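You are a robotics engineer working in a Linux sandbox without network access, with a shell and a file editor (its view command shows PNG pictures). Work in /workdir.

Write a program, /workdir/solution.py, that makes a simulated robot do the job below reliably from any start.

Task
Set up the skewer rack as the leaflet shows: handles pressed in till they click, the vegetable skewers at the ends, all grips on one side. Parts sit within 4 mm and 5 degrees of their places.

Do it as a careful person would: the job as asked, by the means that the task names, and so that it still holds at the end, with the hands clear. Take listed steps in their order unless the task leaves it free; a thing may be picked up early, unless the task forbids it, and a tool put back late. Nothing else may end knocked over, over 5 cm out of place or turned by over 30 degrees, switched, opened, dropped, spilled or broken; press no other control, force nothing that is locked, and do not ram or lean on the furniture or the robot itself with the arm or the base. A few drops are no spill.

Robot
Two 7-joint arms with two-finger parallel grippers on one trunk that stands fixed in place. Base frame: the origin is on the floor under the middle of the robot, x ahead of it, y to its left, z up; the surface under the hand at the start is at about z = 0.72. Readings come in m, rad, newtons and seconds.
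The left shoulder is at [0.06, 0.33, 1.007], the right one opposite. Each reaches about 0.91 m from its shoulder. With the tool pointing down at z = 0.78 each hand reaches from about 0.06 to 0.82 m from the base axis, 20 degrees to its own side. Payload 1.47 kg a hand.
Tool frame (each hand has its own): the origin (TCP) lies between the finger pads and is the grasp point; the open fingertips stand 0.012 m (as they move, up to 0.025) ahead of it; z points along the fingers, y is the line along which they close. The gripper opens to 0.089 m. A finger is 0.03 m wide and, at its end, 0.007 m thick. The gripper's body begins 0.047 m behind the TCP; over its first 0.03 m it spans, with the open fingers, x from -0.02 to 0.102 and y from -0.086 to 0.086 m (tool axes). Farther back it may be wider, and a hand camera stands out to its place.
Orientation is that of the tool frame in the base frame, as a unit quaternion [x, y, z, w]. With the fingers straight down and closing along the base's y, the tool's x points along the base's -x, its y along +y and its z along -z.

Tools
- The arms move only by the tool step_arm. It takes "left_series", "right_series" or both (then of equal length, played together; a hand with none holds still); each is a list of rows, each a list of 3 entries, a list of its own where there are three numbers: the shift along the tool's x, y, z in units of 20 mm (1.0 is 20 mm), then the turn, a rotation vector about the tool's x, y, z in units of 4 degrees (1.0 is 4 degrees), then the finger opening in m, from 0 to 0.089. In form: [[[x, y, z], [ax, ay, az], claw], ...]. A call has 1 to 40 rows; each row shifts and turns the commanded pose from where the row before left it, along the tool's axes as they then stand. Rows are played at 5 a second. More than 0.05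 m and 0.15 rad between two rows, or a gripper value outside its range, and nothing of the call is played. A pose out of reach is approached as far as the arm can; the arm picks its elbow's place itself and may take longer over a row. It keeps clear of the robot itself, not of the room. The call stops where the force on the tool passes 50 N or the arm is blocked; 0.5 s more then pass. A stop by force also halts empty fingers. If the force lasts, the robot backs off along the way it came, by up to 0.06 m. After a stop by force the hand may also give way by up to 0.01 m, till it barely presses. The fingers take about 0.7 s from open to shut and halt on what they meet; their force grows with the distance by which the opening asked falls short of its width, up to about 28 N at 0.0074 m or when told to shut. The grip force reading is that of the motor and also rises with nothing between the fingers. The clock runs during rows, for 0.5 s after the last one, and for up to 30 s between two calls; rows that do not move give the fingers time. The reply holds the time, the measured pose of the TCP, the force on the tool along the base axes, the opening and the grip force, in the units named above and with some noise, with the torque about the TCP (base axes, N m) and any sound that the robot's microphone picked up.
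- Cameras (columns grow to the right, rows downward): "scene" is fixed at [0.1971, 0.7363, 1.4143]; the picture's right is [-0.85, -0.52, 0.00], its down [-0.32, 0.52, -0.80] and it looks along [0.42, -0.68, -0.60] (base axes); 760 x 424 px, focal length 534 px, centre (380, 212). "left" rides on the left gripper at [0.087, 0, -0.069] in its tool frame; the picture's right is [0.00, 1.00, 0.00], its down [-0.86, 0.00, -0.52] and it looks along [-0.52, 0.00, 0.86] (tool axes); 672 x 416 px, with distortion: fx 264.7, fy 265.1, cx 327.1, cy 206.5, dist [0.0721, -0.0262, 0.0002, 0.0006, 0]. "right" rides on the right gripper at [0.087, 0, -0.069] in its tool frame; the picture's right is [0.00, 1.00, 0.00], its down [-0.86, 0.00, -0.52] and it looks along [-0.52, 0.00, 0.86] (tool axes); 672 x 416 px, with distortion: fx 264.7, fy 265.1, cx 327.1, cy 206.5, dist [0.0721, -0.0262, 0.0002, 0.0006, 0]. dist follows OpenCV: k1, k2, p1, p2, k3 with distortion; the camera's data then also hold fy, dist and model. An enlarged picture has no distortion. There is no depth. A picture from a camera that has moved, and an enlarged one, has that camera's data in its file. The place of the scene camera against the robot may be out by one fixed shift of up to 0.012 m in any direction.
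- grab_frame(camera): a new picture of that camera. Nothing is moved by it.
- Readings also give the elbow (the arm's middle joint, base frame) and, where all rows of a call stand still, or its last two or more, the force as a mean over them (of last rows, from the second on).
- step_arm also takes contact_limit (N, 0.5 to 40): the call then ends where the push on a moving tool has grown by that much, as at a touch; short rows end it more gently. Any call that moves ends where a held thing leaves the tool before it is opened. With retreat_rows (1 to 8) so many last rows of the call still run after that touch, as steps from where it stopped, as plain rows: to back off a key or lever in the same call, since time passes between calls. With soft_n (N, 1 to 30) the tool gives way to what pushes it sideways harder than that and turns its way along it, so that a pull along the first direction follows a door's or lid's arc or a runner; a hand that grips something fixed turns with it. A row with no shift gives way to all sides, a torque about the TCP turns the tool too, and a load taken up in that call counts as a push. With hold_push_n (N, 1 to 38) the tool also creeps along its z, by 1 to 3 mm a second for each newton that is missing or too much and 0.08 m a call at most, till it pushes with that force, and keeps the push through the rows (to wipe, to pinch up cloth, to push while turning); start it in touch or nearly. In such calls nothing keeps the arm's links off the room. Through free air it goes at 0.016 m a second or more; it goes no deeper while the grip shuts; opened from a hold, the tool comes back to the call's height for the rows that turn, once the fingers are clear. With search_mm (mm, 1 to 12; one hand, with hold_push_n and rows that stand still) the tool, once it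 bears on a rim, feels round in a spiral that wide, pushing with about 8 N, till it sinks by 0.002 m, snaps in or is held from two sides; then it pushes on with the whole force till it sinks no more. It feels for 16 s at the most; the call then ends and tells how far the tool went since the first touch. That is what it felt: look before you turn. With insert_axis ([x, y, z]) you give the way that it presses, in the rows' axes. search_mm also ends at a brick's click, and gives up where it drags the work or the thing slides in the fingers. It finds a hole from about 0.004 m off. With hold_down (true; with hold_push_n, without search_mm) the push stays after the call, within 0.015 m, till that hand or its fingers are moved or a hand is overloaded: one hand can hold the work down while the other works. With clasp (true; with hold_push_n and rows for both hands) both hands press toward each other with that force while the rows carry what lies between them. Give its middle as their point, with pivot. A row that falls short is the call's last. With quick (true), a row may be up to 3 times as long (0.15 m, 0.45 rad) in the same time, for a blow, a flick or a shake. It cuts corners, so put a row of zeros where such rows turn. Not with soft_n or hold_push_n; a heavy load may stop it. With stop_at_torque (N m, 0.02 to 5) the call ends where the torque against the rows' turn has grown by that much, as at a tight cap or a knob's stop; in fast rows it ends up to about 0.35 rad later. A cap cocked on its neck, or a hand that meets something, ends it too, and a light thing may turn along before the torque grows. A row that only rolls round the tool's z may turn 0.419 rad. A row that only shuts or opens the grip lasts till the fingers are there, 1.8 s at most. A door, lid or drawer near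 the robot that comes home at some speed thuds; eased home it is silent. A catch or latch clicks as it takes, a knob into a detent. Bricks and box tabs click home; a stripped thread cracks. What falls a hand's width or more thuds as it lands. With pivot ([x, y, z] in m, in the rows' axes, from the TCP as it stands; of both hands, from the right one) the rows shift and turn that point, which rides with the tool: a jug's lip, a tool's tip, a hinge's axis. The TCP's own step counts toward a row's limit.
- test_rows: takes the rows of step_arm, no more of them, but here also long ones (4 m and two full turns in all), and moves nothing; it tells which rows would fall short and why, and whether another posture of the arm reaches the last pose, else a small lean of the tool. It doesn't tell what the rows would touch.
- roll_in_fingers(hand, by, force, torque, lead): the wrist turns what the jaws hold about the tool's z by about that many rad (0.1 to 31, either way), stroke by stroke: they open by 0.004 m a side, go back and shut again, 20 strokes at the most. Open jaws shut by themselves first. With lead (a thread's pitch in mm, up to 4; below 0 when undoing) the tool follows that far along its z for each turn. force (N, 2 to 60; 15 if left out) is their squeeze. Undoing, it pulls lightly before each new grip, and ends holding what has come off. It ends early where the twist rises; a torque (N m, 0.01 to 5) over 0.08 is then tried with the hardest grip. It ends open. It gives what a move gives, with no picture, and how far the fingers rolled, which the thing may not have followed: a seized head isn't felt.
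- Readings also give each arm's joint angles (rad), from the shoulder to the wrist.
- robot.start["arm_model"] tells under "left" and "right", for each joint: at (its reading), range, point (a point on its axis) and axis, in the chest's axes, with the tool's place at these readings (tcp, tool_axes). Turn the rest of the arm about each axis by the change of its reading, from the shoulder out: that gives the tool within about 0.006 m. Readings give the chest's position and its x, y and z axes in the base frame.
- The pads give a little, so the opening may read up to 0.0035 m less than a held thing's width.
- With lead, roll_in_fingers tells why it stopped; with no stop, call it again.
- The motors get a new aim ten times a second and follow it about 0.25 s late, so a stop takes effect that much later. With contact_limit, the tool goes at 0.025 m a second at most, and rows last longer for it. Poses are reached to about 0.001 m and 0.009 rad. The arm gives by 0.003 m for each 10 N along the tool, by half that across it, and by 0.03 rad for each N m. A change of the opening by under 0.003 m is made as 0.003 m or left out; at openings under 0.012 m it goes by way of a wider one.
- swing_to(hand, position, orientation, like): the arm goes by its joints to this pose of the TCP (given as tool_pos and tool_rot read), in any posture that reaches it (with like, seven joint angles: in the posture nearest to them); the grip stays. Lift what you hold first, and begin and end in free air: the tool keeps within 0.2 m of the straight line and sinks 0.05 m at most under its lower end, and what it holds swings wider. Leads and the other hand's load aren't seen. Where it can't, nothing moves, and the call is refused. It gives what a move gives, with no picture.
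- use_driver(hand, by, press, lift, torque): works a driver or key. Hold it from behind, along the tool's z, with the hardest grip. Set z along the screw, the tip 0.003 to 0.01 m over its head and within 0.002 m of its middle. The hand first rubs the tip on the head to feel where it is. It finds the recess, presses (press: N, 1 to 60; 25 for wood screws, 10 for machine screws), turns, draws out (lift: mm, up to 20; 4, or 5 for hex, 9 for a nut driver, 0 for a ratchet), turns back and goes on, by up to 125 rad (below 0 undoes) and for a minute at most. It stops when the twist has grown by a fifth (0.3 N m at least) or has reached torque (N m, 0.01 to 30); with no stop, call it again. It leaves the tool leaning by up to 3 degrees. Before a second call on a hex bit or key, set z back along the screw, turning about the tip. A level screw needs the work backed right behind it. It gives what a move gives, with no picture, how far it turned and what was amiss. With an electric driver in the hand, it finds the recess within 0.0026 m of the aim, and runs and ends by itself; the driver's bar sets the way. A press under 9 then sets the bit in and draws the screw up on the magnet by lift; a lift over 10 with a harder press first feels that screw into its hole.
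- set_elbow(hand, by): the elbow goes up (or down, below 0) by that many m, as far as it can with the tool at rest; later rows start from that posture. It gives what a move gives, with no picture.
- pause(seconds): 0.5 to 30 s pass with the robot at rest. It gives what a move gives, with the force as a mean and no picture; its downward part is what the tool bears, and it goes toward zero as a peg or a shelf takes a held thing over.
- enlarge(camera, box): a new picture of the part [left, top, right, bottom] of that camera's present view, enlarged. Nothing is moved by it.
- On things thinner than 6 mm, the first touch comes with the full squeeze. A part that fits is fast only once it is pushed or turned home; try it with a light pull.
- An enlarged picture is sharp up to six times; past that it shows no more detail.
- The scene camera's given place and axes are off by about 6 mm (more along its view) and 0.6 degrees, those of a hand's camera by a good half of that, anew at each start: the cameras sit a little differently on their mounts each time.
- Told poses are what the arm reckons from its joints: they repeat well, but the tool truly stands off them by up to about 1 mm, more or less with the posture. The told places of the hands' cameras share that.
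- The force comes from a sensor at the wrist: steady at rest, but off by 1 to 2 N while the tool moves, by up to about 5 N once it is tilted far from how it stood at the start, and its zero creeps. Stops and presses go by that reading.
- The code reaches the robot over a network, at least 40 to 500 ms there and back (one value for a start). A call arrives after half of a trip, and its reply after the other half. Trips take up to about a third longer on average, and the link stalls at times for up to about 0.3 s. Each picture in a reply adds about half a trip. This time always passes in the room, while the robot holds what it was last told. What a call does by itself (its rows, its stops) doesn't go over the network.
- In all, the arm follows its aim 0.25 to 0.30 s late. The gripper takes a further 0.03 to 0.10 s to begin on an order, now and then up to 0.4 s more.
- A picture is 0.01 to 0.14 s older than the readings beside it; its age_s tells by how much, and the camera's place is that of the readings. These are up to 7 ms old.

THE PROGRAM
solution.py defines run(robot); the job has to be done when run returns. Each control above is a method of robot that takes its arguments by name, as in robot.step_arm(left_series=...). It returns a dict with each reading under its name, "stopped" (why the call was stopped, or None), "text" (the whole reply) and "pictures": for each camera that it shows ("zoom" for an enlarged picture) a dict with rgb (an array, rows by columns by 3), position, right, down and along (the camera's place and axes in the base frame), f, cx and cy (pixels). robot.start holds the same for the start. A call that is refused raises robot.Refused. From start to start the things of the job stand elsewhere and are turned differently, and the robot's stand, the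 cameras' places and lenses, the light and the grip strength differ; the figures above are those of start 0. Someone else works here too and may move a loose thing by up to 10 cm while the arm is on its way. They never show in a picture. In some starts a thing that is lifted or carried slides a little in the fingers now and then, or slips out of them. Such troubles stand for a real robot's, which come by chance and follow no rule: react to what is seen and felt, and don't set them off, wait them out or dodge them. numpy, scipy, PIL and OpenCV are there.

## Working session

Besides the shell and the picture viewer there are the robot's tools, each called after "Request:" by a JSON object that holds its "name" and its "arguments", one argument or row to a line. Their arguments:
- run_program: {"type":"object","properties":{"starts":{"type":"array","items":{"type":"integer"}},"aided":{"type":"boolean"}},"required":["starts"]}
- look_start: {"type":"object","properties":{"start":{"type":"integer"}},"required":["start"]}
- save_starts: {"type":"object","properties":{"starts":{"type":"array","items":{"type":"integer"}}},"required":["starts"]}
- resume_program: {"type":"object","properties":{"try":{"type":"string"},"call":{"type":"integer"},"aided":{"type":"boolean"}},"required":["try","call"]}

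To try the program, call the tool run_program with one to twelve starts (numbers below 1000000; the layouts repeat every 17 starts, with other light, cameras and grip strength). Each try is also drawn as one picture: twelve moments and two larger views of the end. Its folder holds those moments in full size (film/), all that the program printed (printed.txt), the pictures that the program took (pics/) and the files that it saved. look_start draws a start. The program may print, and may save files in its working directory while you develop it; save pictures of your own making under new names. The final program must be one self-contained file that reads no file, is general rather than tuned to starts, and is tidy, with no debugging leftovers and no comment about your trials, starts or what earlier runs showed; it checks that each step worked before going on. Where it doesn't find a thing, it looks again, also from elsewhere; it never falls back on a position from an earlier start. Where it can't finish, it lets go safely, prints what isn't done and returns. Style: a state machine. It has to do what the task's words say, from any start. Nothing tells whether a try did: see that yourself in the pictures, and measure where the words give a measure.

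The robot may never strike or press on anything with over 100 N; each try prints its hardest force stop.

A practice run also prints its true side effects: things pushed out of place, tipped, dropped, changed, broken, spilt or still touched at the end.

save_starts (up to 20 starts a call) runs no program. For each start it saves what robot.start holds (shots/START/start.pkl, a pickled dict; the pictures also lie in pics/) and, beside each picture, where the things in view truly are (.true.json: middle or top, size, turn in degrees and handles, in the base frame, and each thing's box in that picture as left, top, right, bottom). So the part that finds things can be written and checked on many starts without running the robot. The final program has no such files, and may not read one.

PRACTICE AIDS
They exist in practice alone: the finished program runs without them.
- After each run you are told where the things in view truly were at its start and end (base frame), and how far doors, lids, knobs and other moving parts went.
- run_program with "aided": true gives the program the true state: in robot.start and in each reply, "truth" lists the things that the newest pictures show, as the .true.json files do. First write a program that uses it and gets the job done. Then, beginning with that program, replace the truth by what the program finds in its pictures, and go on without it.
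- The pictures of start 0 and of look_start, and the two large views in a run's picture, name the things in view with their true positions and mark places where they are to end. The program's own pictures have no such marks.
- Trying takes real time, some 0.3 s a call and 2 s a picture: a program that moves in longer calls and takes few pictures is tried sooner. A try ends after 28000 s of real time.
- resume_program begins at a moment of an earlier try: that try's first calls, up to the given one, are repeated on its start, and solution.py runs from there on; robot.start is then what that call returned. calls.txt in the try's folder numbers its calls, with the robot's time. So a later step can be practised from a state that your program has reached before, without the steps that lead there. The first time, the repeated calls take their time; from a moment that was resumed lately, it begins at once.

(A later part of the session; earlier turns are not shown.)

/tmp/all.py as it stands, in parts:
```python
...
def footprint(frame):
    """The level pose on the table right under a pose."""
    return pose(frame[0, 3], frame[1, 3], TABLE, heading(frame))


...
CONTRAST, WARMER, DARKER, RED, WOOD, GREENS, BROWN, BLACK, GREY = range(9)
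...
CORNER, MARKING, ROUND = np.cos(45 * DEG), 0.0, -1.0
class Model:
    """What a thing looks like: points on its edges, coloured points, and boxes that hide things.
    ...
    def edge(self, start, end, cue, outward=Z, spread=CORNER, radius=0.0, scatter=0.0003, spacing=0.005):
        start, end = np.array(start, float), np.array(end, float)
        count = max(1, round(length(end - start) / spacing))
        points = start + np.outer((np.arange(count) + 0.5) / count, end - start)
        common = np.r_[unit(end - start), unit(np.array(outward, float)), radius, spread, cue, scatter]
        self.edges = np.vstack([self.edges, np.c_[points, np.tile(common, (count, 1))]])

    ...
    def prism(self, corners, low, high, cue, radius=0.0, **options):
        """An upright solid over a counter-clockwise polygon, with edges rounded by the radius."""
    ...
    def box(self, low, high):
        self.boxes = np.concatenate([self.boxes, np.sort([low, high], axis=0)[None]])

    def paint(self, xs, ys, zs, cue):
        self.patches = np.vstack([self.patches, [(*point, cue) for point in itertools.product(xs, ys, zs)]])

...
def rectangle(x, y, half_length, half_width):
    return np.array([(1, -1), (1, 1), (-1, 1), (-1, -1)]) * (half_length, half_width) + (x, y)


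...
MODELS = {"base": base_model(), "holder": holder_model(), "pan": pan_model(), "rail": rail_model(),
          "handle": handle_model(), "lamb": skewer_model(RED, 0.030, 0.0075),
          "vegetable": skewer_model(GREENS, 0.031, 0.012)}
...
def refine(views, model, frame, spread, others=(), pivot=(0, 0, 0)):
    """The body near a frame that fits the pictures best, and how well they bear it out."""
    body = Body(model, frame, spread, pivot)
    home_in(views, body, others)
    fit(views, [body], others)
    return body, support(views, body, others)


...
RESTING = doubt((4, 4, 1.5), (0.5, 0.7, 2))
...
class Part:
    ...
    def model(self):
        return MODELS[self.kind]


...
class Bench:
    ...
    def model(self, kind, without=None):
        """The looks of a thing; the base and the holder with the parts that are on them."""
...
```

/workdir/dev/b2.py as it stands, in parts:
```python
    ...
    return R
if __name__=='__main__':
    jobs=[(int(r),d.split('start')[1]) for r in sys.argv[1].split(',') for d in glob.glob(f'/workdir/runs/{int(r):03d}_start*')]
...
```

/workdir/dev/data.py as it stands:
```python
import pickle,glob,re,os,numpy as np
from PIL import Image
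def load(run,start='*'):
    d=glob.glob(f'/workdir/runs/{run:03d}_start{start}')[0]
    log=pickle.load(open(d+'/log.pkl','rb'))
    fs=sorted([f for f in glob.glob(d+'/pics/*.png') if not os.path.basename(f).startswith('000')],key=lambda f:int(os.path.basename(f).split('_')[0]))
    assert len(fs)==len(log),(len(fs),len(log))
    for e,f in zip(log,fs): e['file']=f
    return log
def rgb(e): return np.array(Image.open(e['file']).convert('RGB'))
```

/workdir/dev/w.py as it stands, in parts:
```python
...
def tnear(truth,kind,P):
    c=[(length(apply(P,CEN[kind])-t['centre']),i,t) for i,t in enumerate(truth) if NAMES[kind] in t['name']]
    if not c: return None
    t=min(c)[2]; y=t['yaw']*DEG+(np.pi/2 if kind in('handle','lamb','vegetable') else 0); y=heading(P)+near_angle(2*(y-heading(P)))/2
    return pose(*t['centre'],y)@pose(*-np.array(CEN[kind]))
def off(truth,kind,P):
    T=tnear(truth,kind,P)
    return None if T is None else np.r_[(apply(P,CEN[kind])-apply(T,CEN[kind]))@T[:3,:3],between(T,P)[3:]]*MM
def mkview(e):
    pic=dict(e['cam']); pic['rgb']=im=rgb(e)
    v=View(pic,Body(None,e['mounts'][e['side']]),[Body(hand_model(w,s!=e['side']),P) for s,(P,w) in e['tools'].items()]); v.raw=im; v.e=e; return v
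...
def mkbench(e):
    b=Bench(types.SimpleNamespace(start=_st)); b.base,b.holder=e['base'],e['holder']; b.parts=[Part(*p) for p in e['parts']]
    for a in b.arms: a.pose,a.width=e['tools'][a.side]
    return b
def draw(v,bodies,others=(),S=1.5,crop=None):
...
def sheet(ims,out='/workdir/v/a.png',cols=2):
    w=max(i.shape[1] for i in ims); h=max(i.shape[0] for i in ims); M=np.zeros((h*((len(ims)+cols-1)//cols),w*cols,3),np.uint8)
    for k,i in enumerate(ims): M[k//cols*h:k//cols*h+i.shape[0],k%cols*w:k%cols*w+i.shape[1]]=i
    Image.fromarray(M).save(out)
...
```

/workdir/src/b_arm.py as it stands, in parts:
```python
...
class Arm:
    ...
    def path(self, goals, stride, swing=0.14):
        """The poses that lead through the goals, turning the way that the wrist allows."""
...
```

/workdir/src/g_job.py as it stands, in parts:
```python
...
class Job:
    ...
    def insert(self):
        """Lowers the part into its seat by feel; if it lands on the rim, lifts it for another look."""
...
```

```bash
cd /workdir && cat src/g_job.py; cat dev/wrap.py
```

```text
# -------------------------------------------------------------------------------------- the job

@dataclass(frozen=True)
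class Handling:
    name: str
    opening: float       # of the fingers on their way to the part
    release: float       # of the fingers as they let it go
    thickness: float     # what they read while they hold it
    pinch: float         # how far ahead of the TCP they hold it
    mouth: float         # its height over the seat as it meets the rim
    entered: float       # its height over the seat once it is surely past the rim
    lowest: float        # how low the fingers can take it
    slide: np.ndarray    # how far it may lie off in the fingers
    play: np.ndarray     # how far it may sit off its seat


HANDLING = {
    "pan": Handling("drip pan", 0.024, 0.016, 0.003, 0.014, 0.016, 0.011, 0.005,
                    doubt((3, 0.5, 3), (5, 3, 0.7)), doubt(3.7, (3.5, 2.5, 4))),
    "rail": Handling("rail", 0.024, 0.020, 0.003, 0.010, 0.014, 0.008, -0.003,
                     doubt((3, 0.3, 3), (0.7, 3, 0.3)), doubt(3.7, (7, 2.5, 2))),
    "handle": Handling("handle", 0.038, 0.036, 0.0155, 0.006, 0.013, 0.007, -0.003,
                       doubt((2.5, 0.3, 2), (4, 3, 0.7)), doubt(3.7, 5)),
    **{kind: Handling(f"{kind} skewer", 0.028, 0.026, 0.0107, 0.016, 0.011, 0.008, -0.003,
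                      doubt((3, 0.3, 2), (2, 3, 0.7)), doubt((3, 3.7, 5), (20, 3.5, 3))) for kind in SKEWERS}}
HOVER = 0.011            # above the rim, while the cameras measure
EASY_REACH = 0.752       # from the left shoulder to the far handle, seen from above
LONGEST_PULL = 0.044     # on the base
SIDEWAYS_GIVE = 0.00022  # how far to yield for each newton
PATIENCE = 8             # setbacks for one step of the leaflet


class Job:
    """The state machine. Each state is a method that returns the next one.

    After survey and make_room, each part goes through choose, approach, grasp, carry, align,
    insert, press (handles only), let_go and check. A last survey inspects the skewers before
    finish. A setback leads to recover; too many lead to give_up.
    """

    def __init__(self, robot):
        self.bench, self.refusal = Bench(robot), robot.Refused
        self.steps = []                 # the kinds and seats of the leaflet, in its order
        self.part = self.worker = self.hold = self.seat = None
        self.held = None                # the pose of the part in the tool's frame, while it is held
        self.tare = np.zeros(3)
        self.last_seen = None           # where a part got lost
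        self.surveyed = False           # whether the rack has been surveyed since it was last touched
        self.setbacks = collections.Counter()
        self.approaches = self.insertions = 0

    def run(self):
        state = self.survey
        while state is not None:
            try:
                state = state()
            except (Setback, self.refusal) as trouble:
                state = self.set_back(f"{state.__name__}: {trouble}")

    def set_back(self, reason):
        print(reason)
        self.setbacks[len(self.todo)] += 1
        return self.recover if self.setbacks[len(self.todo)] <= PATIENCE else self.give_up

    @property
    def todo(self):
        filled = [part.seat for part in self.bench.parts]
        return [(kind, seats) for kind, seats in self.steps if not any(seat is each for seat in seats for each in filled)]

    @property
    def handling(self):
        return HANDLING[self.part.kind]

    def aim(self, height=0.0):
        """The tool's pose that has the held part so high over its seat."""
        return raised(self.bench.base @ self.seat @ inverse(self.held), height)

    def take(self, held):
        """Notes how the part lies in the fingers, or that they are empty."""
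        self.held = held
        self.worker.cargo = [] if held is None else apply(held, self.part.model.corners)

    def is_holding(self):
        return self.held is not None and abs(self.worker.width - self.handling.thickness) < max(0.0018, 0.25 * self.handling.thickness)

    def keep_hold(self):
        if not self.is_holding():
            raise Setback(f"the {self.handling.name} has left the fingers")

    def sits(self, part, body, score):
        """Whether a fitted body shows the part in its seat."""
        return score > FAINT and np.all(abs(between(self.bench.base @ part.seat, body.pose)) < HANDLING[part.kind].play)

    def survey(self):
        """Measures the base's pose, and whether the skewers and the latest part sit in their seats."""
        bench = self.bench
        if not bench.calibrated:
            arms = bench.arms
        elif self.held is not None:
            arms = [self.worker.other]
        else:
            arms = [bench.right if not self.todo or self.todo[0][0] in SKEWERS else bench.left]
        views = bench.survey(arms)
        self.surveyed = True
        for part in [part for part in bench.parts if part.seat is not None and (part.kind in SKEWERS or part is self.part)]:
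            others = [Body(bench.model("base", part), bench.base)]
            body, score = refine(views, part.model, bench.base @ part.seat, 0.8 * HANDLING[part.kind].play, others)
            if not self.sits(part, body, score):
                part.seat, part.pose = None, body.pose
                if score < FAIR or not bench.is_loose(views[0], body, part.kind):
                    bench.parts.remove(part)
                    self.last_seen = body.pose[:3, 3]
                return self.set_back(f"survey: the {HANDLING[part.kind].name} is not in its seat")
        if self.held is not None:
            return self.carry
        return self.choose if self.steps else self.make_room

    def make_room(self):
        """Lays out the steps, and draws the base a little closer if its far end is beyond easy reach."""
        bench, arm = self.bench, self.bench.left
        ends = apply(bench.base, [(-HOLE[0], 0, 0), (HOLE[0], 0, 0)])
        excess = np.linalg.norm((ends - arm.shoulder)[:, :2], axis=1).max() - EASY_REACH
        if excess < 0:
            self.steps = leaflet_steps(bench.base, *bench.arms)
            return self.choose
        self.worker, self.surveyed = arm, False
        way = unit((arm.shoulder * (1, 0.45, 1) - bench.base[:3, 3]) * (1, 1, 0))
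        hold = bench.base @ min(base_holds(), key=lambda hold: effort(arm, bench.base @ hold)
                                + 3 * abs(np.cross(unit(bench.base[:3, :3] @ hold[:3, 3] * (1, 1, 0)), way)[2]))
        bench.make_way(arm, hold)
        arm.opening = 0.055
        arm.travel(raised(hold, 0.04))
        if bench.base_has_moved(bench.look(arm)):
            raise Setback("the base is not where it was")
        if arm.feel(hold, 4) and arm.pose[2, 3] > hold[2, 3] + 0.004:
            raise Setback("the fingers met something above the base")
        arm.grip(0)
        self.steps = leaflet_steps(bench.base, *bench.arms)
        arm.nudge(way * min(excess + 0.025, LONGEST_PULL), stride=0.006)
        arm.grip(0.055)
        arm.rise(0.11)
        return self.survey

    def choose(self):
        """Picks the next part, and looks for it if its place is not known."""
        bench, todo = self.bench, self.todo
        if not todo:
            return self.finish if self.surveyed else self.survey
        if bench.holder is None:
            bench.move_holder(bench.search("holder")[0])
        kind = todo[0][0]
        spare = [part for part in bench.parts if part.kind == kind and part.seat is None]
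        if not spare:
            count = sum(wanted == kind for wanted, _ in todo) if kind in SKEWERS else 1
            spare = [Part(kind, frame) for frame in bench.search(kind, count, self.last_seen)]
            bench.parts += spare
        self.part = self.part if self.part in spare else min(spare, key=lambda part: length(part.pose[:2, 3] - bench.base[:2, 3]))
        self.last_seen, self.approaches = None, 0
        return self.approach

    def plan(self):
        """Settles which arm takes the part, how it holds it and which way round it is seated."""
        bench, part, seats = self.bench, self.part, self.todo[0][1]
        beside_seat = np.vstack([np.zeros((0, 3))] + [apply(body.pose, body.model.edges[:, :3]) for body in bench.rack()])
        for arm in sorted(bench.arms, key=lambda arm: length(part.pose[:3, 3] - arm.shoulder)):
            plan = best_plan(arm, part.kind, self.handling.opening, part.pose, [bench.base @ seat for seat in seats],
                             bench.obstacles(without=part), beside_seat)
            if plan:
                self.worker, self.hold, self.seat = arm, plan[0], seats[plan[1]]
                return
        raise Setback(f"no arm can take the {self.handling.name} to its seat")

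    def approach(self):
        """Comes down over the part and looks at it from two heights; begins anew if it has been moved."""
        bench, part, views = self.bench, self.part, []
        self.approaches += 1
        if self.approaches > 4:
            raise Setback(f"the views of the {self.handling.name} do not agree")
        self.plan()
        bench.make_way(self.worker, part.pose @ self.hold)
        self.worker.opening = self.handling.opening
        self.worker.travel(raised(part.pose @ self.hold, 0.11), slack=0.04)
        for height in (0.11, 0.04):
            if views:
                self.worker.go(raised(part.pose @ self.hold, height))
            views.append(bench.look(self.worker, None if height > 0.1 else apply(part.pose, part.model.corners)))
            before = part.pose
            bench.track_part(views[-1], part)
            if gap(part.model, before, part.pose) > (0.02 if height > 0.1 else 0.008):
                return self.approach
        body = Body(part.model, part.pose, RESTING if part.slot is None else IN_SLOT)
        level = footprint(part.pose) @ LYING[part.kind]
        if gap(part.model, level, part.pose) < 0.004:
            body = Body(part.model, level, doubt((4, 4, 0.4), (0.2, 0.2, 2)))
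        fit(views, [body], bench.fixtures(part))
        part.pose = body.pose
        return self.grasp

    def grasp(self):
        worker, part = self.worker, self.part
        goal = part.pose @ self.hold
        worker.go(raised(goal, 0.032))
        if worker.feel(goal, 4):
            if worker.pose[2, 3] > goal[2, 3] + 0.004:
                raise Setback(f"the fingers met something above the {self.handling.name}")
            worker.nudge(0.0015 * UP)
        worker.grip(0)
        self.take(shifted(inverse(self.hold), -between(goal, worker.pose)[:3] * (1, 0, 1)))
        if not self.is_holding():
            self.take(None)
            raise Setback(f"the fingers missed the {self.handling.name}")
        part.slot, self.insertions, self.surveyed = None, 0, False
        return self.carry

    def post_watcher(self):
        """Brings the free hand to where its camera sees the seat from the side."""
        watcher, place = self.worker.other, self.bench.base @ self.seat
        watcher.opening = WIDE_OPEN
        target = np.r_[apply(place, self.part.model.corners).mean(axis=0)[:2], TABLE + 0.045]
        for post in side_views(watcher, self.aim(), target, place[:3, 0])[:12]:
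            if watcher.can_go(*watcher.route(post)):
                return watcher.travel(post, slack=0.04)
        raise Setback(f"the {watcher.side} arm finds no place to watch from")

    def carry(self):
        """Lifts the part, takes it over the rack and, if the base is still there, down to its seat."""
        bench, worker, part = self.bench, self.worker, self.part
        self.post_watcher()
        if worker.pose[2, 3] < CLEAR_HEIGHT:
            worker.go(raised(worker.pose, 0.03), stride=0.015)
        worker.go(*worker.route(self.aim())[:-1], stride=0.03, slack=0.04)
        self.keep_hold()
        view = bench.look(worker.other, apply(bench.base, bench.model("base").corners))
        if not self.surveyed and bench.base_has_moved(view, [Body(part.model, worker.pose @ self.held)]):
            return self.survey
        if worker.feel(self.aim(self.handling.mouth + HOVER), 3):
            worker.go(raised(worker.pose, HOVER))
        return self.align

    def measure(self, part):
        """Fits a part near its seat to new pictures from both hands, and gives its support."""
        bench, others = self.bench, self.bench.rack(without=self.part)
        corners = np.vstack([part.corners(), apply(bench.base @ self.seat, part.model.corners)])
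        margin = np.vstack([corners + offset for offset in 0.025 * np.vstack([np.eye(3), -np.eye(3)])])
        side, top = views = [bench.look(self.worker.other, margin), bench.look(self.worker, margin)]
        side.slip.spread, top.slip.spread = 3 * POSTURE_DOUBT, 1.5 * POSTURE_DOUBT
        rack, base = Body(bench.model("base", self.part), bench.base, SURVEYED), Body(MODELS["base"], bench.base)
        home_in([side], rack, [part])
        if not self.surveyed and (gap(base.model, rack.pose, base.pose) > 0.008 or support([side], rack, [part]) < FAINT):
            raise Setback("the base is not where it was")
        side.shift(rack.pose, base.pose)
        fit(views, [base], [part, *others], (0.002, 0.001), [side.slip, top.slip])
        home_in(views, part, [base, *others])
        fit(views, [base, part], others, (0.0015, 0.001, 0.001), [side.slip, top.slip])
        return support(views, part, [base, *others])

    def align(self):
        """Measures how the part lies in the fingers and brings it right over its seat."""
        worker, handling, model = self.worker, self.handling, self.part.model
        for _ in range(4):
            worker.grip(0)
            self.keep_hold()
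            part = Body(model, worker.pose @ self.held, handling.slide, apply(inverse(self.held), handling.pinch * Z))
            if self.measure(part) < FAINT:
                raise Setback(f"the {handling.name} does not show in the fingers")
            self.take(inverse(worker.pose) @ part.pose)
            goal = self.aim(handling.mouth + HOVER)
            if gap(model, part.pose, goal @ self.held) < 0.005:
                return self.insert
            worker.go(goal)
        raise Setback(f"the {handling.name} does not come to rest over its seat")

    def height(self):
        return self.worker.pose[2, 3] - self.aim()[2, 3]

    def push(self):
        return self.worker.force - self.tare

    def sink(self, depth):
        """Goes down a little, yielding to what pushes sideways; gives the move."""
        offset = np.r_[np.clip(self.push()[:2] * SIDEWAYS_GIVE, -0.002, 0.002), -depth]
        self.worker.nudge(offset)
        return offset

    def insert(self):
        """Lowers the part into its seat by feel; if it lands on the rim, lifts it for another look."""
        worker, handling = self.worker, self.handling
        side_step = 0.0012 * np.array([(0, 0, 0), (0, 0, 0), (0, 1, 0), (0, -1, 0), (1, 0, 0), (-1, 0, 0)])[self.insertions % 6]
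        offset = (self.bench.base @ self.seat)[:3, :3] @ side_step
        start = shifted(self.aim(handling.mouth + 0.004), offset)
        worker.go(start)
        worker.settle(start, apply(self.held, self.part.model.corners[::2]))
        self.tare, worker.clicked, self.surveyed = worker.force, False, False
        worker.feel(shifted(self.aim(handling.lowest), offset), 2.5, stride=0.002)
        for _ in range(7):
            if self.height() < handling.lowest + 0.006 or self.push()[2] > 6:
                break
            self.sink(0.003)
        self.keep_hold()
        if self.height() < handling.entered:
            return self.press if self.part.kind == "handle" else self.let_go
        self.insertions += 1
        worker.go(raised(worker.pose, 0.008), self.aim(handling.mouth + HOVER), stride=0.008)
        if self.insertions % 3 == 0:
            raise Setback(f"the {handling.name} does not enter its seat")
        return self.align

    def press(self):
        """Presses the handle down till it clicks."""
        for _ in range(3):
            moves = []
            while not self.worker.clicked and self.push()[2] < 41 and len(moves) < 18:
                moves.append(self.sink(0.0035 if self.push()[2] < 35 else 0.002))
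            if moves:
                self.worker.nudge(-0.85 * np.sum(moves, axis=0), stride=0.008)
            if self.worker.clicked:
                return self.let_go
        raise Setback("the handle does not click")

    def let_go(self):
        """Opens the fingers and leaves. The click has told that a handle sits, but the base may have shifted."""
        self.worker.grip(self.handling.release)
        self.take(None)
        self.part.seat = self.seat
        if self.part.kind == "handle":
            self.part = None
        self.worker.rise(0.11)
        return self.survey if self.part is None else self.check

    def check(self):
        """Looks whether the part sits in its seat."""
        body = Body(self.part.model, self.bench.base @ self.seat, 0.8 * self.handling.play)
        if not self.sits(self.part, body, self.measure(body)):
            raise Setback(f"the {self.handling.name} does not seem to sit in its seat")
        self.part = None
        return self.choose

    def recover(self):
        """Keeps a part that is still held, or else clears the hand; then takes stock of the rack."""
        worker = self.worker
        if self.held is not None and not self.is_holding():
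            self.take(None)
            self.bench.parts.remove(self.part)
            self.part, self.last_seen = None, worker.pose[:3, 3]
        if self.held is None and worker is not None and worker.pose[2, 3] < CLEAR_HEIGHT + 0.06:
            worker.grip(min(worker.width + 0.02, 0.055))
            worker.rise(0.11)
        return self.survey

    def give_up(self):
        """Puts a part that is still held back where it came from."""
        try:
            if self.is_holding():
                worker, goal = self.worker, self.part.pose @ inverse(self.held)
                worker.travel(raised(goal, 0.03), stride=0.03)
                worker.feel(raised(goal, -0.01), 5)
                worker.grip(self.handling.release)
                self.take(None)
                worker.rise(0.11)
        except (Setback, self.refusal) as trouble:
            print(f"give_up: {trouble}")
        return self.finish

    def finish(self):
        for arm in self.bench.arms:
            try:
                self.bench.park(arm)
            except (Setback, self.refusal) as trouble:
                print(f"finish: {trouble}")
        missing = [HANDLING[kind].name for kind, _ in self.todo] if self.steps else ["all parts"]
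        print("Not in place: " + ", ".join(missing) if missing else "The skewer rack is set up.")
        return None


def run(robot):
    Job(robot).run()


# ---- development wrapper
import pickle, time, traceback, sys, contextlib, os
cv2.setNumThreads(1)
np.set_printoptions(precision=1, suppress=True, linewidth=220)
_NAMES={'base':'rack base','pan':'drip pan','rail':'notched rail','handle':'rack handle','lamb':'lamb skewer','vegetable':'vegetable skewer','holder':'rail holder'}
_C={'base':[0,0,.011],'pan':[0,0,.013],'rail':[0,0,.03],'handle':[0,0,.038],'lamb':[.091,0,0],'vegetable':[.091,0,0],'holder':[0,0,.01]}
class _Tap:
    def __init__(s,r): s._r=r; s.start=r.start; s.Refused=r.Refused; s.calls=[]; s.t=0; s.truth=[]; s.rep=None
    def __getattr__(s,n):
        def f(**k):
            rep=getattr(s._r,n)(**k); s.rep=rep; s.t=rep.get('t',s.t); s.calls.append((n,k,{a:b for a,b in rep.items() if a not in('pictures','truth')}))
            if rep.get('heard') and rep['heard']!='snap': print('      heard',rep['heard'],'t',s.t)
            if rep.get('stopped') and 'as was asked' not in rep['stopped']: print('      STOPPED',rep['stopped'],'t',s.t,'call',len(s.calls),[rep[a+'_tool_pos'] for a in('left','right') if a+'_series' in k])
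            return rep
        return f
def _off(tap,kind,P,truth=None):
    c=[(length(apply(P,_C[kind])-t['centre']),i,t) for i,t in enumerate(tap.truth if truth is None else truth) if _NAMES[kind] in t['name']]
    if not c: return 'no truth'
    t=min(c)[2]; y=t['yaw']*DEG+(np.pi/2 if kind in('handle','lamb','vegetable') else 0)
    return 'err %s yaw %.1f tilt %.1f/%s'%((apply(P,_C[kind])-t['centre'])@P[:3,:3]*1e3,np.degrees(near_angle(2*(heading(P)-y))/2),np.degrees(np.arccos(min(1,P[2,2]))),t['tilt'])
def _judge(tap,job):
    if 'truth' not in tap.start or job.bench.base is None: return
    seen={}
    for arm in job.bench.arms:
        try: job.bench.look_down(arm,job.bench.base[:3,3],0.36,0.0); seen.update({(t['name'],tuple(t['centre'])):t for t in tap.truth})
        except Exception as e: print('judge',e)
        job.bench.park(arm)
    T=list(seen.values()); b=[t for t in T if 'rack base' in t['name']][0]; y=heading(job.bench.base); yt=y+near_angle(2*(b['yaw']*DEG-y))/2
    B=pose(*b['centre'][:2],TABLE,np.clip(y,yt-0.5*DEG,yt+0.5*DEG)); out=[]; ok=True
    for kind,seats in job.steps:
        P=B@seats[0]; c=[(length(apply(P,_C[kind])-t['centre']),i,t) for i,t in enumerate(T) if _NAMES[kind] in t['name']]
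        if not c: out.append(kind[0]+'?'); ok=False; continue
        d,_,t=min(c); a=np.degrees(near_angle(2*(t['yaw']*DEG+(np.pi/2 if kind in('handle','lamb','vegetable') else 0)-heading(P)))/2)
        ok&=d<0.004 and np.hypot(a,t['tilt'])<5
        out.append('%s%.1f'%(kind[0],d*1e3 if kind not in SKEWERS else np.copysign(d*1e3,(t['centre']-apply(P,_C[kind]))@P[:3,0]))+('/%.0f/%d'%(a,t['tilt']) if abs(a)>1.6 or t['tilt']>1 else ''))
    print('JUDGE','ok' if ok else 'BAD',' '.join(out))
def run(robot):
    g=globals(); tap=_Tap(robot); log=[]; scores=[]
    look0=Bench.look; refine0=refine; measure0=Job.measure; track0=Bench.track; search0=Bench.search; survey0=Bench.survey; sits0=Job.sits
    def look(self,arm,points=None):
        v=look0(self,arm,points); rep=tap.rep; tap.truth=rep.get('truth',[]); P=job.part
        log.append(dict(tag=job.now,side=arm.side,cam={k:x for k,x in rep['pictures']['zoom'].items() if k!='rgb'},tools={a.side:(a.pose.copy(),a.width) for a in self.arms},truth=tap.truth,base=self.base,holder=self.holder,
            mounts={a.side:m.pose for a,m in self.mounts.items()},parts=[(p.kind,p.pose,p.slot,p.seat) for p in self.parts],kind=P and P.kind,part=P and P.pose,held=job.held,seat=job.seat,worker=job.worker and job.worker.side,t=tap.t,call=len(tap.calls)))
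        return v
    recover0=Job.recover
    def recover1(self):
        if self.held is not None and not self.is_holding() and 'truth' in robot.start:
            tap.pause(seconds=1.0); seen={}
            for cam in ('left','right','scene'):
                rep=tap.grab_frame(camera=cam); log.append(dict(tag='drop',side=cam,cam={k:x for k,x in rep['pictures'][cam].items() if k!='rgb'},truth=rep['truth'],tools={a.side:(a.pose.copy(),a.width) for a in self.bench.arms}))
                for t in rep['truth']:
                    if _NAMES[self.part.kind] in t['name']: seen[tuple(t['centre'])]=t
            print('    DROP',self.part.kind,'from',np.round(self.part.pose[:3,3],3).tolist(),'tool',self.worker.pose[:3,3].round(3).tolist(),[(t['centre'],t['yaw'],t['tilt']) for t in seen.values()])
        return recover0(self)
    Job.recover=recover1
    def refine1(*a,**k): r=refine0(*a,**k); scores.append(round(float(r[1]),2)); return r
    def track(self,view,kind,*a,**k):
        scores.clear(); P=track0(self,view,kind,*a,**k); print('    #%d track'%(len(log)-1),kind,scores,'NONE' if P is None else _off(tap,kind,P)); return P
    def search(self,kind,*a,**k):
        scores.clear()
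        try: r=search0(self,kind,*a,**k)
        except Setback: print('    #%d search'%(len(log)-1),kind,scores,'NONE'); raise
        print('    #%d search'%(len(log)-1),kind,scores,[_off(tap,kind,P) for P in r]); return r
    def survey(self,arms):
        v=survey0(self,arms); print('    surveyed',_off(tap,'base',self.base),'slips',[round(length(x.slip.departure()/POSTURE_DOUBT),1) for x in v],'sup %.2f'%support(v,Body(MODELS['base'],self.base),self.rack())); return v
    def sits(self,part,body,score):
        r=sits0(self,part,body,score)
        if self.now=='survey': print('    sits',part.kind,r,'%.2f'%score,between(self.bench.base@part.seat,body.pose)*np.r_[[1e3]*3,[1/DEG]*3],_off(tap,part.kind,body.pose))
        return r
    def measure(self,part):
        s=measure0(self,part); tr=log[-1]['truth']+log[-2]['truth']
        print('    #%d measure %.2f moved'%(len(log)-2,s),part.departure()*np.r_[[1e3]*3,[1/DEG]*3],_off(tap,self.part.kind,part.pose,tr),'| base',_off(tap,'base',self.bench.base,tr)[:30]); return s
    Bench.look=look; g['refine']=refine1; Job.measure=measure; Bench.track=track; Bench.search=search; Bench.survey=survey; Job.sits=sits
    for name in 'choose survey make_room approach grasp carry align insert press let_go check recover give_up finish'.split()+[n for n in g.get('_MORE',[])]:
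        def wrap(f,name=name):
            def state(self):
                self.now=name
                if name not in('choose','align','let_go','check','carry'): print('%s%s t=%.0f call %d'%('' if name in('approach','survey','make_room','finish','recover','give_up') else '  ',name,tap.t,len(tap.calls)),self.part.kind if name=='approach' else '')
                r=f(self); w=self.worker
                if name=='approach' and r.__name__=='grasp': print('    ',w.side,'hold pitch/roll',np.degrees(np.arcsin(self.hold[:2,2])),_off(tap,self.part.kind,self.part.pose))
                if name=='grasp': print('     width',w.width)
                if name=='carry' and r.__name__=='survey': print('carry: base moved?')
                if name in('insert','press'): print('     height %.1f'%(self.height()*1e3),'push',self.push(),'->',r.__name__)
                return r
            state.__name__=name; return state
        setattr(Job,name,wrap(getattr(Job,name)))
    with open('out.txt','w',buffering=1) as fh, contextlib.redirect_stdout(fh):
        job=Job(tap); job.now='start'
        try:
            if '_inject' in g: _inject(job,tap)
            job.run(); job.now='judge'; _judge(tap,job)
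        except Exception: traceback.print_exc(file=sys.stdout); print('CRASH',tap.calls[-1][2].get('text','')[:300])
        print('cpu %.0f'%time.process_time())
    pickle.dump(log,open('log.pkl','wb')); pickle.dump(tap.calls,open('calls.pkl','wb'))
```

```bash
cd /workdir && cat dev/w.py dev/odd.py && ls runs | tail -30 && ls runs/014* | head -40
```

```text
# helpers for logs of the state machine
import sys,glob,os,pickle,types; sys.path.insert(0,'/workdir/dev')
from data import *
for f in sorted(glob.glob('/workdir/src/*.py')): exec(compile(open(f).read(),f,'exec'))
cv2.setNumThreads(1)
np.set_printoptions(precision=1,suppress=True,linewidth=200)
MM=np.r_[[1e3]*3,[1/DEG]*3]
NAMES={'base':'rack base','pan':'drip pan','rail':'notched rail','handle':'rack handle','lamb':'lamb skewer','vegetable':'vegetable skewer','holder':'rail holder'}
CEN={'base':[0,0,.011],'pan':[0,0,.013],'rail':[0,0,.03],'handle':[0,0,.038],'lamb':[.091,0,0],'vegetable':[.091,0,0],'holder':[0,0,.01]}
def tnear(truth,kind,P):
    c=[(length(apply(P,CEN[kind])-t['centre']),i,t) for i,t in enumerate(truth) if NAMES[kind] in t['name']]
    if not c: return None
    t=min(c)[2]; y=t['yaw']*DEG+(np.pi/2 if kind in('handle','lamb','vegetable') else 0); y=heading(P)+near_angle(2*(y-heading(P)))/2
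    return pose(*t['centre'],y)@pose(*-np.array(CEN[kind]))
def off(truth,kind,P):
    T=tnear(truth,kind,P)
    return None if T is None else np.r_[(apply(P,CEN[kind])-apply(T,CEN[kind]))@T[:3,:3],between(T,P)[3:]]*MM
def mkview(e):
    pic=dict(e['cam']); pic['rgb']=im=rgb(e)
    v=View(pic,Body(None,e['mounts'][e['side']]),[Body(hand_model(w,s!=e['side']),P) for s,(P,w) in e['tools'].items()]); v.raw=im; v.e=e; return v
_st=pickle.load(open('/workdir/shots/0/start.pkl','rb'))
def mkbench(e):
    b=Bench(types.SimpleNamespace(start=_st)); b.base,b.holder=e['base'],e['holder']; b.parts=[Part(*p) for p in e['parts']]
    for a in b.arms: a.pose,a.width=e['tools'][a.side]
    return b
def draw(v,bodies,others=(),S=1.5,crop=None):
    im=cv2.resize(v.raw,None,fx=S,fy=S,interpolation=cv2.INTER_CUBIC).copy()
    for b in bodies:
        P,N,C,_=v.outline(b); ok=v.shows(P,list(bodies)+list(others))
        uv=(v.project(P)[0]+0.5)*S-0.5
        for p,c in zip(uv[ok],C[ok]): cv2.circle(im,tuple(np.round(p*8).astype(int)),9,[(255,255,0),(0,255,255),(0,255,0)][c],-1,cv2.LINE_AA,3)
    if crop is not None:
        uv=v.project(crop)[0]*S; lo=np.clip(uv.min(0)-25,0,None).astype(int); hi=(uv.max(0)+25).astype(int); im=im[lo[1]:hi[1],lo[0]:hi[0]]
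    return im
def sheet(ims,out='/workdir/v/a.png',cols=2):
    w=max(i.shape[1] for i in ims); h=max(i.shape[0] for i in ims); M=np.zeros((h*((len(ims)+cols-1)//cols),w*cols,3),np.uint8)
    for k,i in enumerate(ims): M[k//cols*h:k//cols*h+i.shape[0],k%cols*w:k%cols*w+i.shape[1]]=i
    Image.fromarray(M).save(out)
def calls(run,s): return pickle.load(open(f'/workdir/runs/{run:03d}_start{s}/calls.pkl','rb'))
import sys,glob,re
run=int(sys.argv[1]); starts=sys.argv[2:] or ['*']
for s in starts:
  for d in sorted(glob.glob(f'/workdir/runs/{run:03d}_start{s}'),key=lambda d:int(d.split('start')[1])):
    L=open(d+'/out.txt').read().split('\n'); print('==',d.split('_')[-1]); kind=''; prev=''; last=None
    for l in L:
        if l.startswith('approach t'):
            again=prev.startswith('    #') and 'track' in prev; kind=l.split()[-1]
            if again: print('   re-approach',kind,prev.strip()[:120])
        elif re.match(r'\w+: |Not in|CRASH|Trace|  File|\w+Error|JUDGE',l) or any(w in l for w in('heard','STOPPED','DROP','NONE','-> align',' False ')):
            if l!=last: print('  ',kind,l.strip()[:230]); last=l
        elif 'measure' in l:
            m=re.search(r'measure ([\d.-]+) moved \[(.*?)\] (?:err \[(.*?)\] yaw ([\d.-]+))?',l); mv=[float(x) for x in m[2].split()]; er=[float(x) for x in (m[3] or '0').split()]
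            if float(m[1])<0.42 or max(map(abs,er))>2.7 or max(map(abs,mv[:3]))>3.5 or (max(map(abs,mv[3:]))>(6 if kind in('pan','lamb','vegetable') else 4.5)): print('  ',kind,l.strip()[:140])
        prev=l
010_start29
010_start30
010_start32
010_start33
011_start0
011_start5
012_start0
012_start5
013_start14
013_start20
013_start21
013_start24
013_start35
013_start36
013_start40
013_start42
013_start43
013_start44
013_start45
013_start46
014_start35
014_start36
014_start45
014_start47
014_start48
014_start49
014_start50
014_start51
014_start56
014_start63
runs/014_start35:
calls.pkl
calls.txt
film
film.png
log.pkl
out.txt
pics
printed.txt
solution.py

runs/014_start36:
calls.pkl
calls.txt
film
film.png
log.pkl
out.txt
pics
printed.txt
solution.py

runs/014_start45:
calls.pkl
calls.txt
film
film.png
log.pkl
out.txt
pics
printed.txt
solution.py

runs/014_start47:
calls.pkl
calls.txt
film
film.png
log.pkl
out.txt
```

Request:
{"name": "look_start", "arguments": {
  "start": 3
}}

```text
t: 0.0
left_tool_pos: [0.6178, 0.1732, 0.9689]
left_tool_rot: [0.0, 1.0, 0.0, 0.0]
left_wrist_force: [0.0, 0.0, 0.0]
left_ft_torque: [0.0, 0.0, 0.0]
left_width: 0.0888
left_finger_force: 0.1
left_joint angles: [-0.44, 0.541, 0.935, 1.534, -0.445, 1.293, -2.59]
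left_elbow: [0.239, 0.367, 1.242]
right_tool_pos: [0.3902, -0.2496, 1.0715]
right_tool_rot: [0.001, 1.0, 0.0, 0.001]
right_wrist_force: [0.0, 0.0, 0.0]
right_ft_torque: [0.0, 0.0, 0.0]
right_width: 0.0888
right_finger_force: 0.2
right_joint angles: [1.306, -0.726, -0.735, 2.164, -0.463, 1.559, -2.424]
right_elbow: [0.051, -0.499, 1.252]
chest position: [-0.0, -0.0002, 1.0071]
chest axes: [[1.0, 0.0, 0.0], [0.0, 1.0, 0.0], [0.0, 0.0, 1.0]]
pictures: runs/015_start3/pics/000_scene.png, runs/015_start3/pics/000_right.png, runs/015_start3/pics/000_left.png
```

View /workdir/runs/015_start3/pics/000_scene.png

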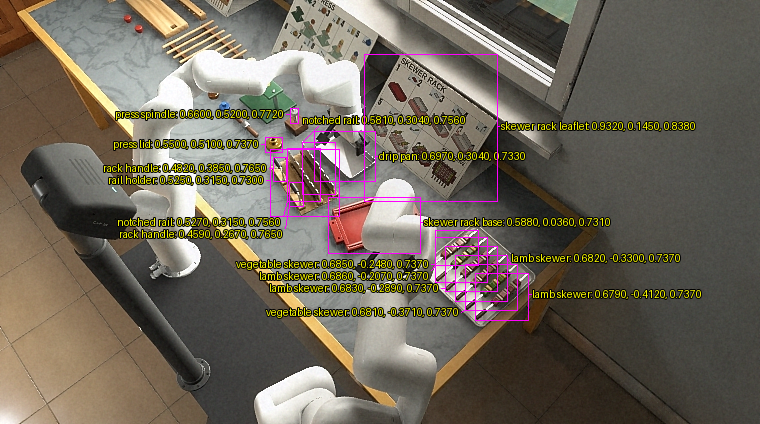

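View /workdir/runs/015_start3/pics/000_left.png

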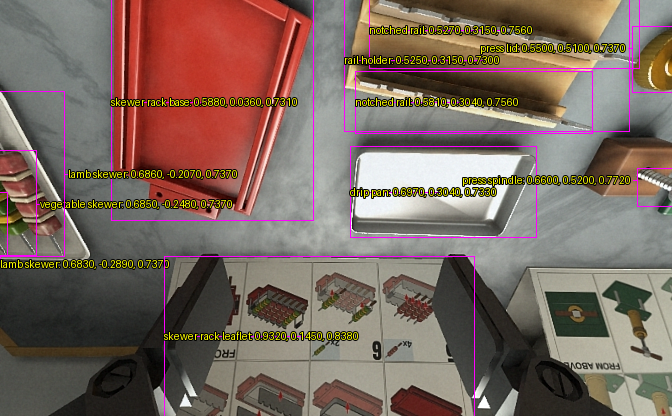

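```bash
cd /workdir && ls runs/015_start3 runs/015_start3/pics; cat shots/3/*left*.true.json 2>/dev/null | head -c 3000; ls shots/3 shots/3/pics; grep -n -B6 -A12 NONE runs/014_start48/out.txt | cut -c1-170 | head -90
```

```text
runs/015_start3:
pics

runs/015_start3/pics:
000_left.json
000_left.png
000_right.json
000_right.png
000_scene.json
000_scene.png
shots/3:
pics
start.pkl

shots/3/pics:
000_left.json
000_left.png
000_left.true.json
000_right.json
000_right.png
000_right.true.json
000_scene.json
000_scene.png
000_scene.true.json
50-    #33 measure 0.80 moved [ 2.6  0.1 -9.7 -0.2  0.1  0. ] err [ 0.6 -0.4 -0.6] yaw 0.6 tilt 0.3/0 | base err [-0.3 -0.9  0. ] yaw -0.3 
51-    #35 measure 0.81 moved [ 0.1  0.1  0.  -0.2  0.   0. ] err [ 0.7  0.4 -0.1] yaw 0.6 tilt 0.1/0 | base err [-0.3 -0.9  0. ] yaw -0.3 
52-  insert t=187 call 106 
53-     height 0.1 push [-0.3 -0.3  0.7] -> let_go
54-    #37 measure 0.70 moved [-0.1 -0.8 -0.2 -0.5  0.   0.1] err [ 0.2 -0.4 -0.2] yaw -0.1 tilt 0.5/0 | base err [-0.3 -0.9  0. ] yaw -0.3 
55-approach t=198 call 115 handle
56:    #39 track holder [0.38, 0.38, 0.3, 0.27] NONE
57-approach: the holder is not where it was
58-recover t=202 call 117 
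59-survey t=202 call 117 
60-    #40 search base [0.66, 0.66, 0.67, 0.58] ['err [-0.8 -1.2  0.1] yaw -0.3 tilt 0.5/0']
61-    #41 track base [0.67] err [-0.3 -1.   0.5] yaw -0.3 tilt 0.4/0
62-    #42 track base [0.7] err [ 0.9 -1.1  1.3] yaw -0.3 tilt 0.1/0
63-    #43 track base [0.69] err [ 0.4 -0.9  0.2] yaw -0.2 tilt 0.7/0
64-    surveyed err [-0.1 -1.   0. ] yaw -0.3 tilt 0.0/0 slips [0.5, 0.3, 0.7] sup 0.74
65-    #44 search holder [0.47, 0.47, 0.18, 0.17] ['err [2.7 1.5 2.2] yaw 0.6 tilt 0.1/0']
66-approach t=231 call 128 handle
67:    #45 track holder [0.44, 0.44, 0.32, 0.24] NONE
68-approach: the holder is not where it was
69-recover t=237 call 130 
70-survey t=237 call 130 
71-    #46 search base [0.67, 0.66, 0.53, 0.38] ['err [-0.1 -0.5 -0.5] yaw -0.4 tilt 0.7/0']
72-    #47 track base [0.7] err [ 0.  -0.6  0.5] yaw -0.3 tilt 0.4/0
73-    #48 track base [0.69] err [ 0.8 -0.6  1.2] yaw -0.3 tilt 0.1/0
74-    #49 track base [0.7] err [ 0.4 -0.7  1.1] yaw -0.2 tilt 0.6/0
75-    surveyed err [-0.2 -0.8  0. ] yaw -0.3 tilt 0.0/0 slips [0.7, 0.5, 0.9] sup 0.73
76-    #51 search holder [0.43, 0.43, 0.13, 0.12, 0.46, 0.12, 0.29, 0.16] ['err [0.3 0.6 0.4] yaw 0.2 tilt 0.2/0']
77-approach t=268 call 142 handle
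78:    #52 track holder [0.31, 0.39, 0.31, 0.2] NONE
79-approach: the holder is not where it was
80-recover t=274 call 144 
81-survey t=274 call 144 
82-    #53 search base [0.67, 0.68, 0.61, 0.4] ['err [-1.2 -0.6 -0.2] yaw -0.7 tilt 0.6/0']
83-    #54 track base [0.7] err [-0.2 -0.9  0.5] yaw -0.3 tilt 0.4/0
84-    #55 track base [0.67] err [ 1.  -1.1  1.2] yaw -0.3 tilt 0.1/0
85-    #56 track base [0.71] err [ 0.4 -0.2  0.6] yaw -0.2 tilt 0.4/0
86-    surveyed err [-0.1 -0.9  0. ] yaw -0.3 tilt 0.0/0 slips [0.5, 0.2, 0.5] sup 0.73
87-    #57 search holder [0.53, 0.54, 0.17, 0.21] ['err [1.3 0.9 1. ] yaw 0.4 tilt 0.1/0']
88-approach t=300 call 154 handle
89-    #58 track holder [0.49, 0.23, 0.49, 0.3] err [1.3 0.4 1.3] yaw 0.5 tilt 0.2/0
90-    #59 track holder [0.55, 0.2, 0.28, 0.21] err [0.8 0.3 1.2] yaw 0.5 tilt 0.2/0
```

```bash
cd /workdir && cat dev/data.py; cat > /tmp/h.py <<'E'
import sys; sys.path.insert(0,'/workdir/dev')
from w import *
L=load(14,48) if 'load' in globals() else None
ims=[]
for i in (39,44,52,58):
    e=L[i]; v=mkview(e); b=mkbench(e); 
    H=e['holder'] if e['holder'] is not None else L[39]['holder']
    body,s=refine([v],b.model('holder'),H,RESTING); print(i,s,off(e['truth'],'holder',body.pose))
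    ims.append(draw(v,[body],S=1.1))
sheet(ims)
E
python /tmp/h.py
```

```text
import pickle,glob,re,os,numpy as np
from PIL import Image
def load(run,start='*'):
    d=glob.glob(f'/workdir/runs/{run:03d}_start{start}')[0]
    log=pickle.load(open(d+'/log.pkl','rb'))
    fs=sorted([f for f in glob.glob(d+'/pics/*.png') if not os.path.basename(f).startswith('000')],key=lambda f:int(os.path.basename(f).split('_')[0]))
    assert len(fs)==len(log),(len(fs),len(log))
    for e,f in zip(log,fs): e['file']=f
    return log
def rgb(e): return np.array(Image.open(e['file']).convert('RGB'))
39 0.3760587591275748 [ 1.   0.5  1.2 -0.1 -0.1  0.5]
44 0.4750305069310389 [1.4 1.  1.2 0.1 0.1 0.5]
52 0.3148950956667367 [ 1.3 -3.2 -0.2  0.2  0.1 -1.3]
58 0.490652479303784 [ 1.3  0.5  1.3 -0.2 -0.1  0.5]
```

View /workdir/v/a.png

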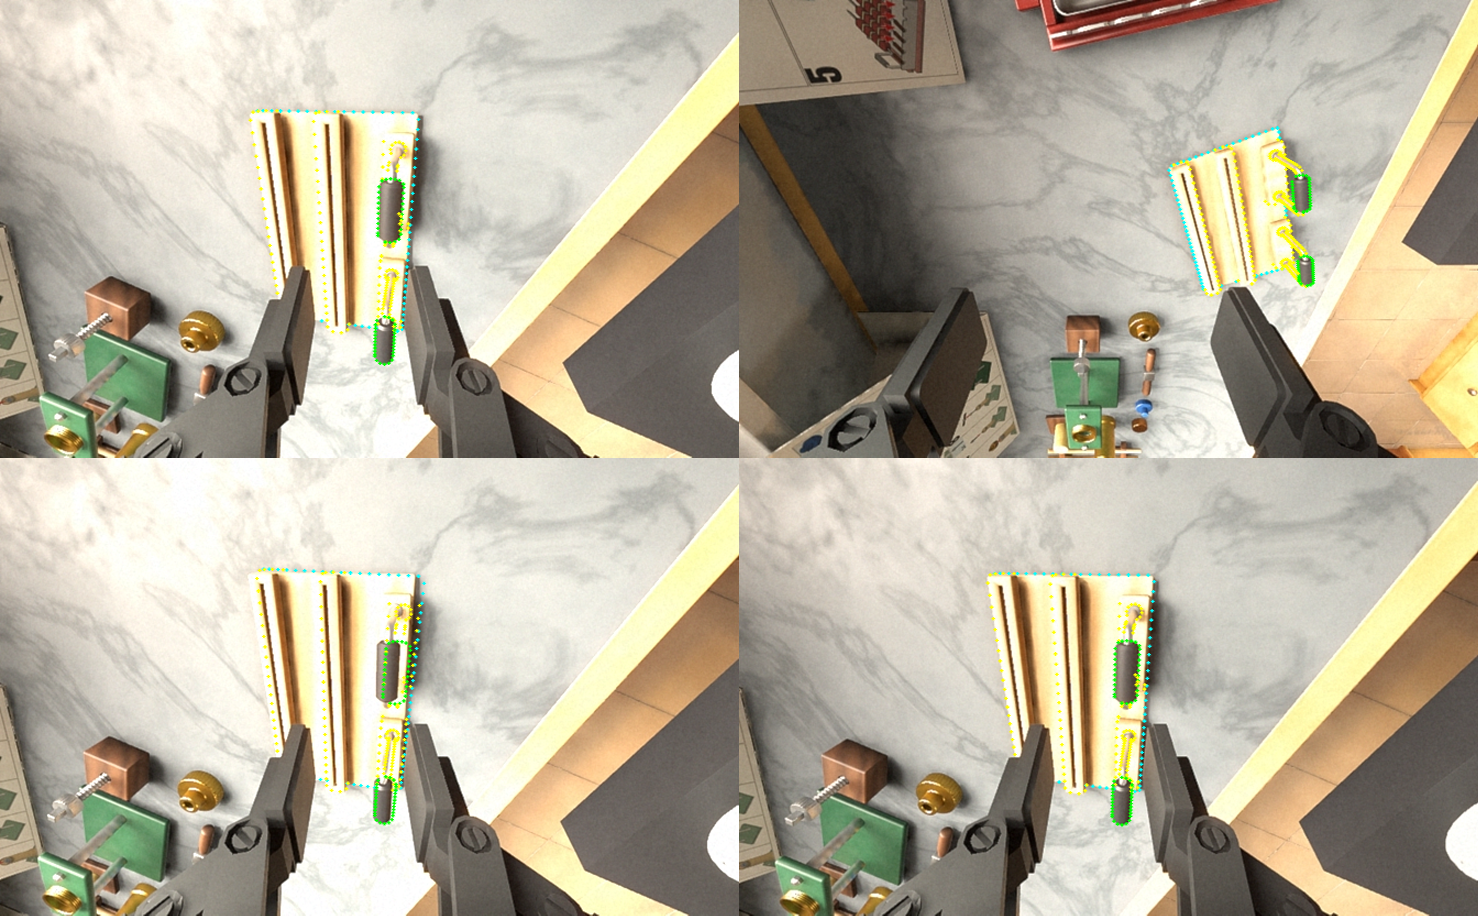

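```bash
cd /workdir && cat > dev/hb.py <<'E'
import sys; sys.path.insert(0,'/workdir/dev')
from w import *
import w
from multiprocessing import Pool
def hm(cue,slots,sw=0.002):
    model = Model(period=2 * np.pi)
    model.prism(rectangle(0, 0, 0.116, 0.070), 0, 0.006, cue, radius=0.001, spacing=0.008)
    model.box((-0.116, -0.070, 0), (0.116, 0.070, 0.006))
    blocks = [(0, y, 0.116, 0.011) for y in (0.002, 0.057)] + [(x, -0.056, 0.042, 0.012) for x in (-0.06, 0.06)]
    for x, y, half_length, half_width in blocks:
        model.prism(rectangle(x, y, half_length, half_width), 0, 0.020, CONTRAST, radius=0.001, spacing=0.01)
        model.box((x - half_length, y - half_width, 0), (x + half_length, y + half_width, 0.020))
        model.paint(x + np.linspace(-0.9, 0.9, 6) * half_length, y + np.array([-0.007, 0.007]), [0.020], WOOD)
    model.paint(np.linspace(-0.105, 0.105, 6), (-0.026, 0.03), [0.006], WOOD)
    if slots:
        for y,side in itertools.product((0.002,0.057),(-1,1)):
            model.edge((-0.108,y+side*sw,0.020),(0.108,y+side*sw,0.020),slots,side*Y,MARKING,spacing=0.008)
    return model
V={'old':hm(WARMER,0),'con':hm(CONTRAST,0),'w+slotD':hm(WARMER,DARKER),'c+slotD':hm(CONTRAST,DARKER),'c+slotD2.5':hm(CONTRAST,DARKER,.0025)}
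def job(a):
    run,s=a; L=load(run,s); out=[]
    for i,e in enumerate(L):
        if e['tag']!='approach' or e['kind'] not in('rail','handle') or e['holder'] is None: continue
        v=mkview(e); b=mkbench(e); T=tnear(e['truth'],'holder',e['holder'])
        if T is None: continue
        row=[]
        for n,m in V.items():
            w.MODELS['holder']=m
            body,sc=refine([v],b.model('holder'),footprint(T),RESTING); o=off(e['truth'],'holder',body.pose)
            row.append((sc,np.hypot(o[0],o[1])))
        out.append((run,s,i,row))
    return out
if __name__=='__main__':
    J=[(int(d[-0:].split('/')[-1][:3]),int(d.split('start')[1])) for d in sorted(glob.glob('/workdir/runs/01[34]_start*'))]
    R=sum(Pool(2).map(job,J),[])
    A=np.array([r[3] for r in R]); print(len(R))
    for k,n in enumerate(V): print(n,np.round(np.percentile(A[:,k,0],[0,2,5,25,50]),2).tolist(),np.round(np.percentile(A[:,k,1],[50,90,99,100]),1).tolist())
    for r in sorted(R,key=lambda r:r[3][0][0])[:10]: print(r[:3],[round(float(x[0]),2) for x in r[3]])
E
time OMP_NUM_THREADS=1 python dev/hb.py
```

```text
181
old [0.0, 0.46, 0.52, 0.66, 0.71] [0.9, 1.6, 6.5, 7.1]
con [0.0, 0.49, 0.54, 0.67, 0.72] [0.8, 1.5, 5.7, 7.2]
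w+slotD [0.0, 0.47, 0.53, 0.61, 0.68] [0.9, 1.5, 2.4, 2.8]
c+slotD [0.0, 0.5, 0.54, 0.63, 0.69] [0.8, 1.5, 2.0, 2.8]
c+slotD2.5 [0.0, 0.5, 0.53, 0.64, 0.69] [0.8, 1.5, 2.2, 3.0]
(13, 46, 42) [0.0, 0.0, 0.0, 0.0, 0.0]
(14, 48, 52) [0.35, 0.4, 0.41, 0.46, 0.44]
(14, 48, 39) [0.38, 0.43, 0.39, 0.45, 0.49]
(14, 48, 45) [0.44, 0.54, 0.46, 0.51, 0.51]
(13, 35, 41) [0.47, 0.49, 0.51, 0.5, 0.5]
(14, 35, 32) [0.47, 0.5, 0.48, 0.5, 0.5]
(13, 35, 34) [0.48, 0.52, 0.5, 0.54, 0.54]
(14, 48, 58) [0.49, 0.53, 0.48, 0.52, 0.52]
(14, 35, 41) [0.5, 0.52, 0.57, 0.54, 0.53]
(13, 42, 39) [0.52, 0.53, 0.55, 0.56, 0.56]
real	0m41.819s
user	1m15.213s
sys	0m0.332s
```

```bash
cd /workdir && ls v | head -80; ls runs | head -30; ls runs/001*/pics | head -30
```

```text
a.png
b.png
c.png
d.png
sc0.png
sc1.png
sc2.png
002_start0
003_start10
004_start10
005_start10
006_start5
007_start11
008_start11
009_start14
009_start18
009_start21
009_start9
010_start17
010_start19
010_start20
010_start22
010_start23
010_start24
010_start25
010_start27
010_start29
010_start30
010_start32
010_start33
011_start0
011_start5
012_start0
012_start5
013_start14
013_start20
013_start21ls: cannot access 'runs/001*/pics': No such file or directory
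```

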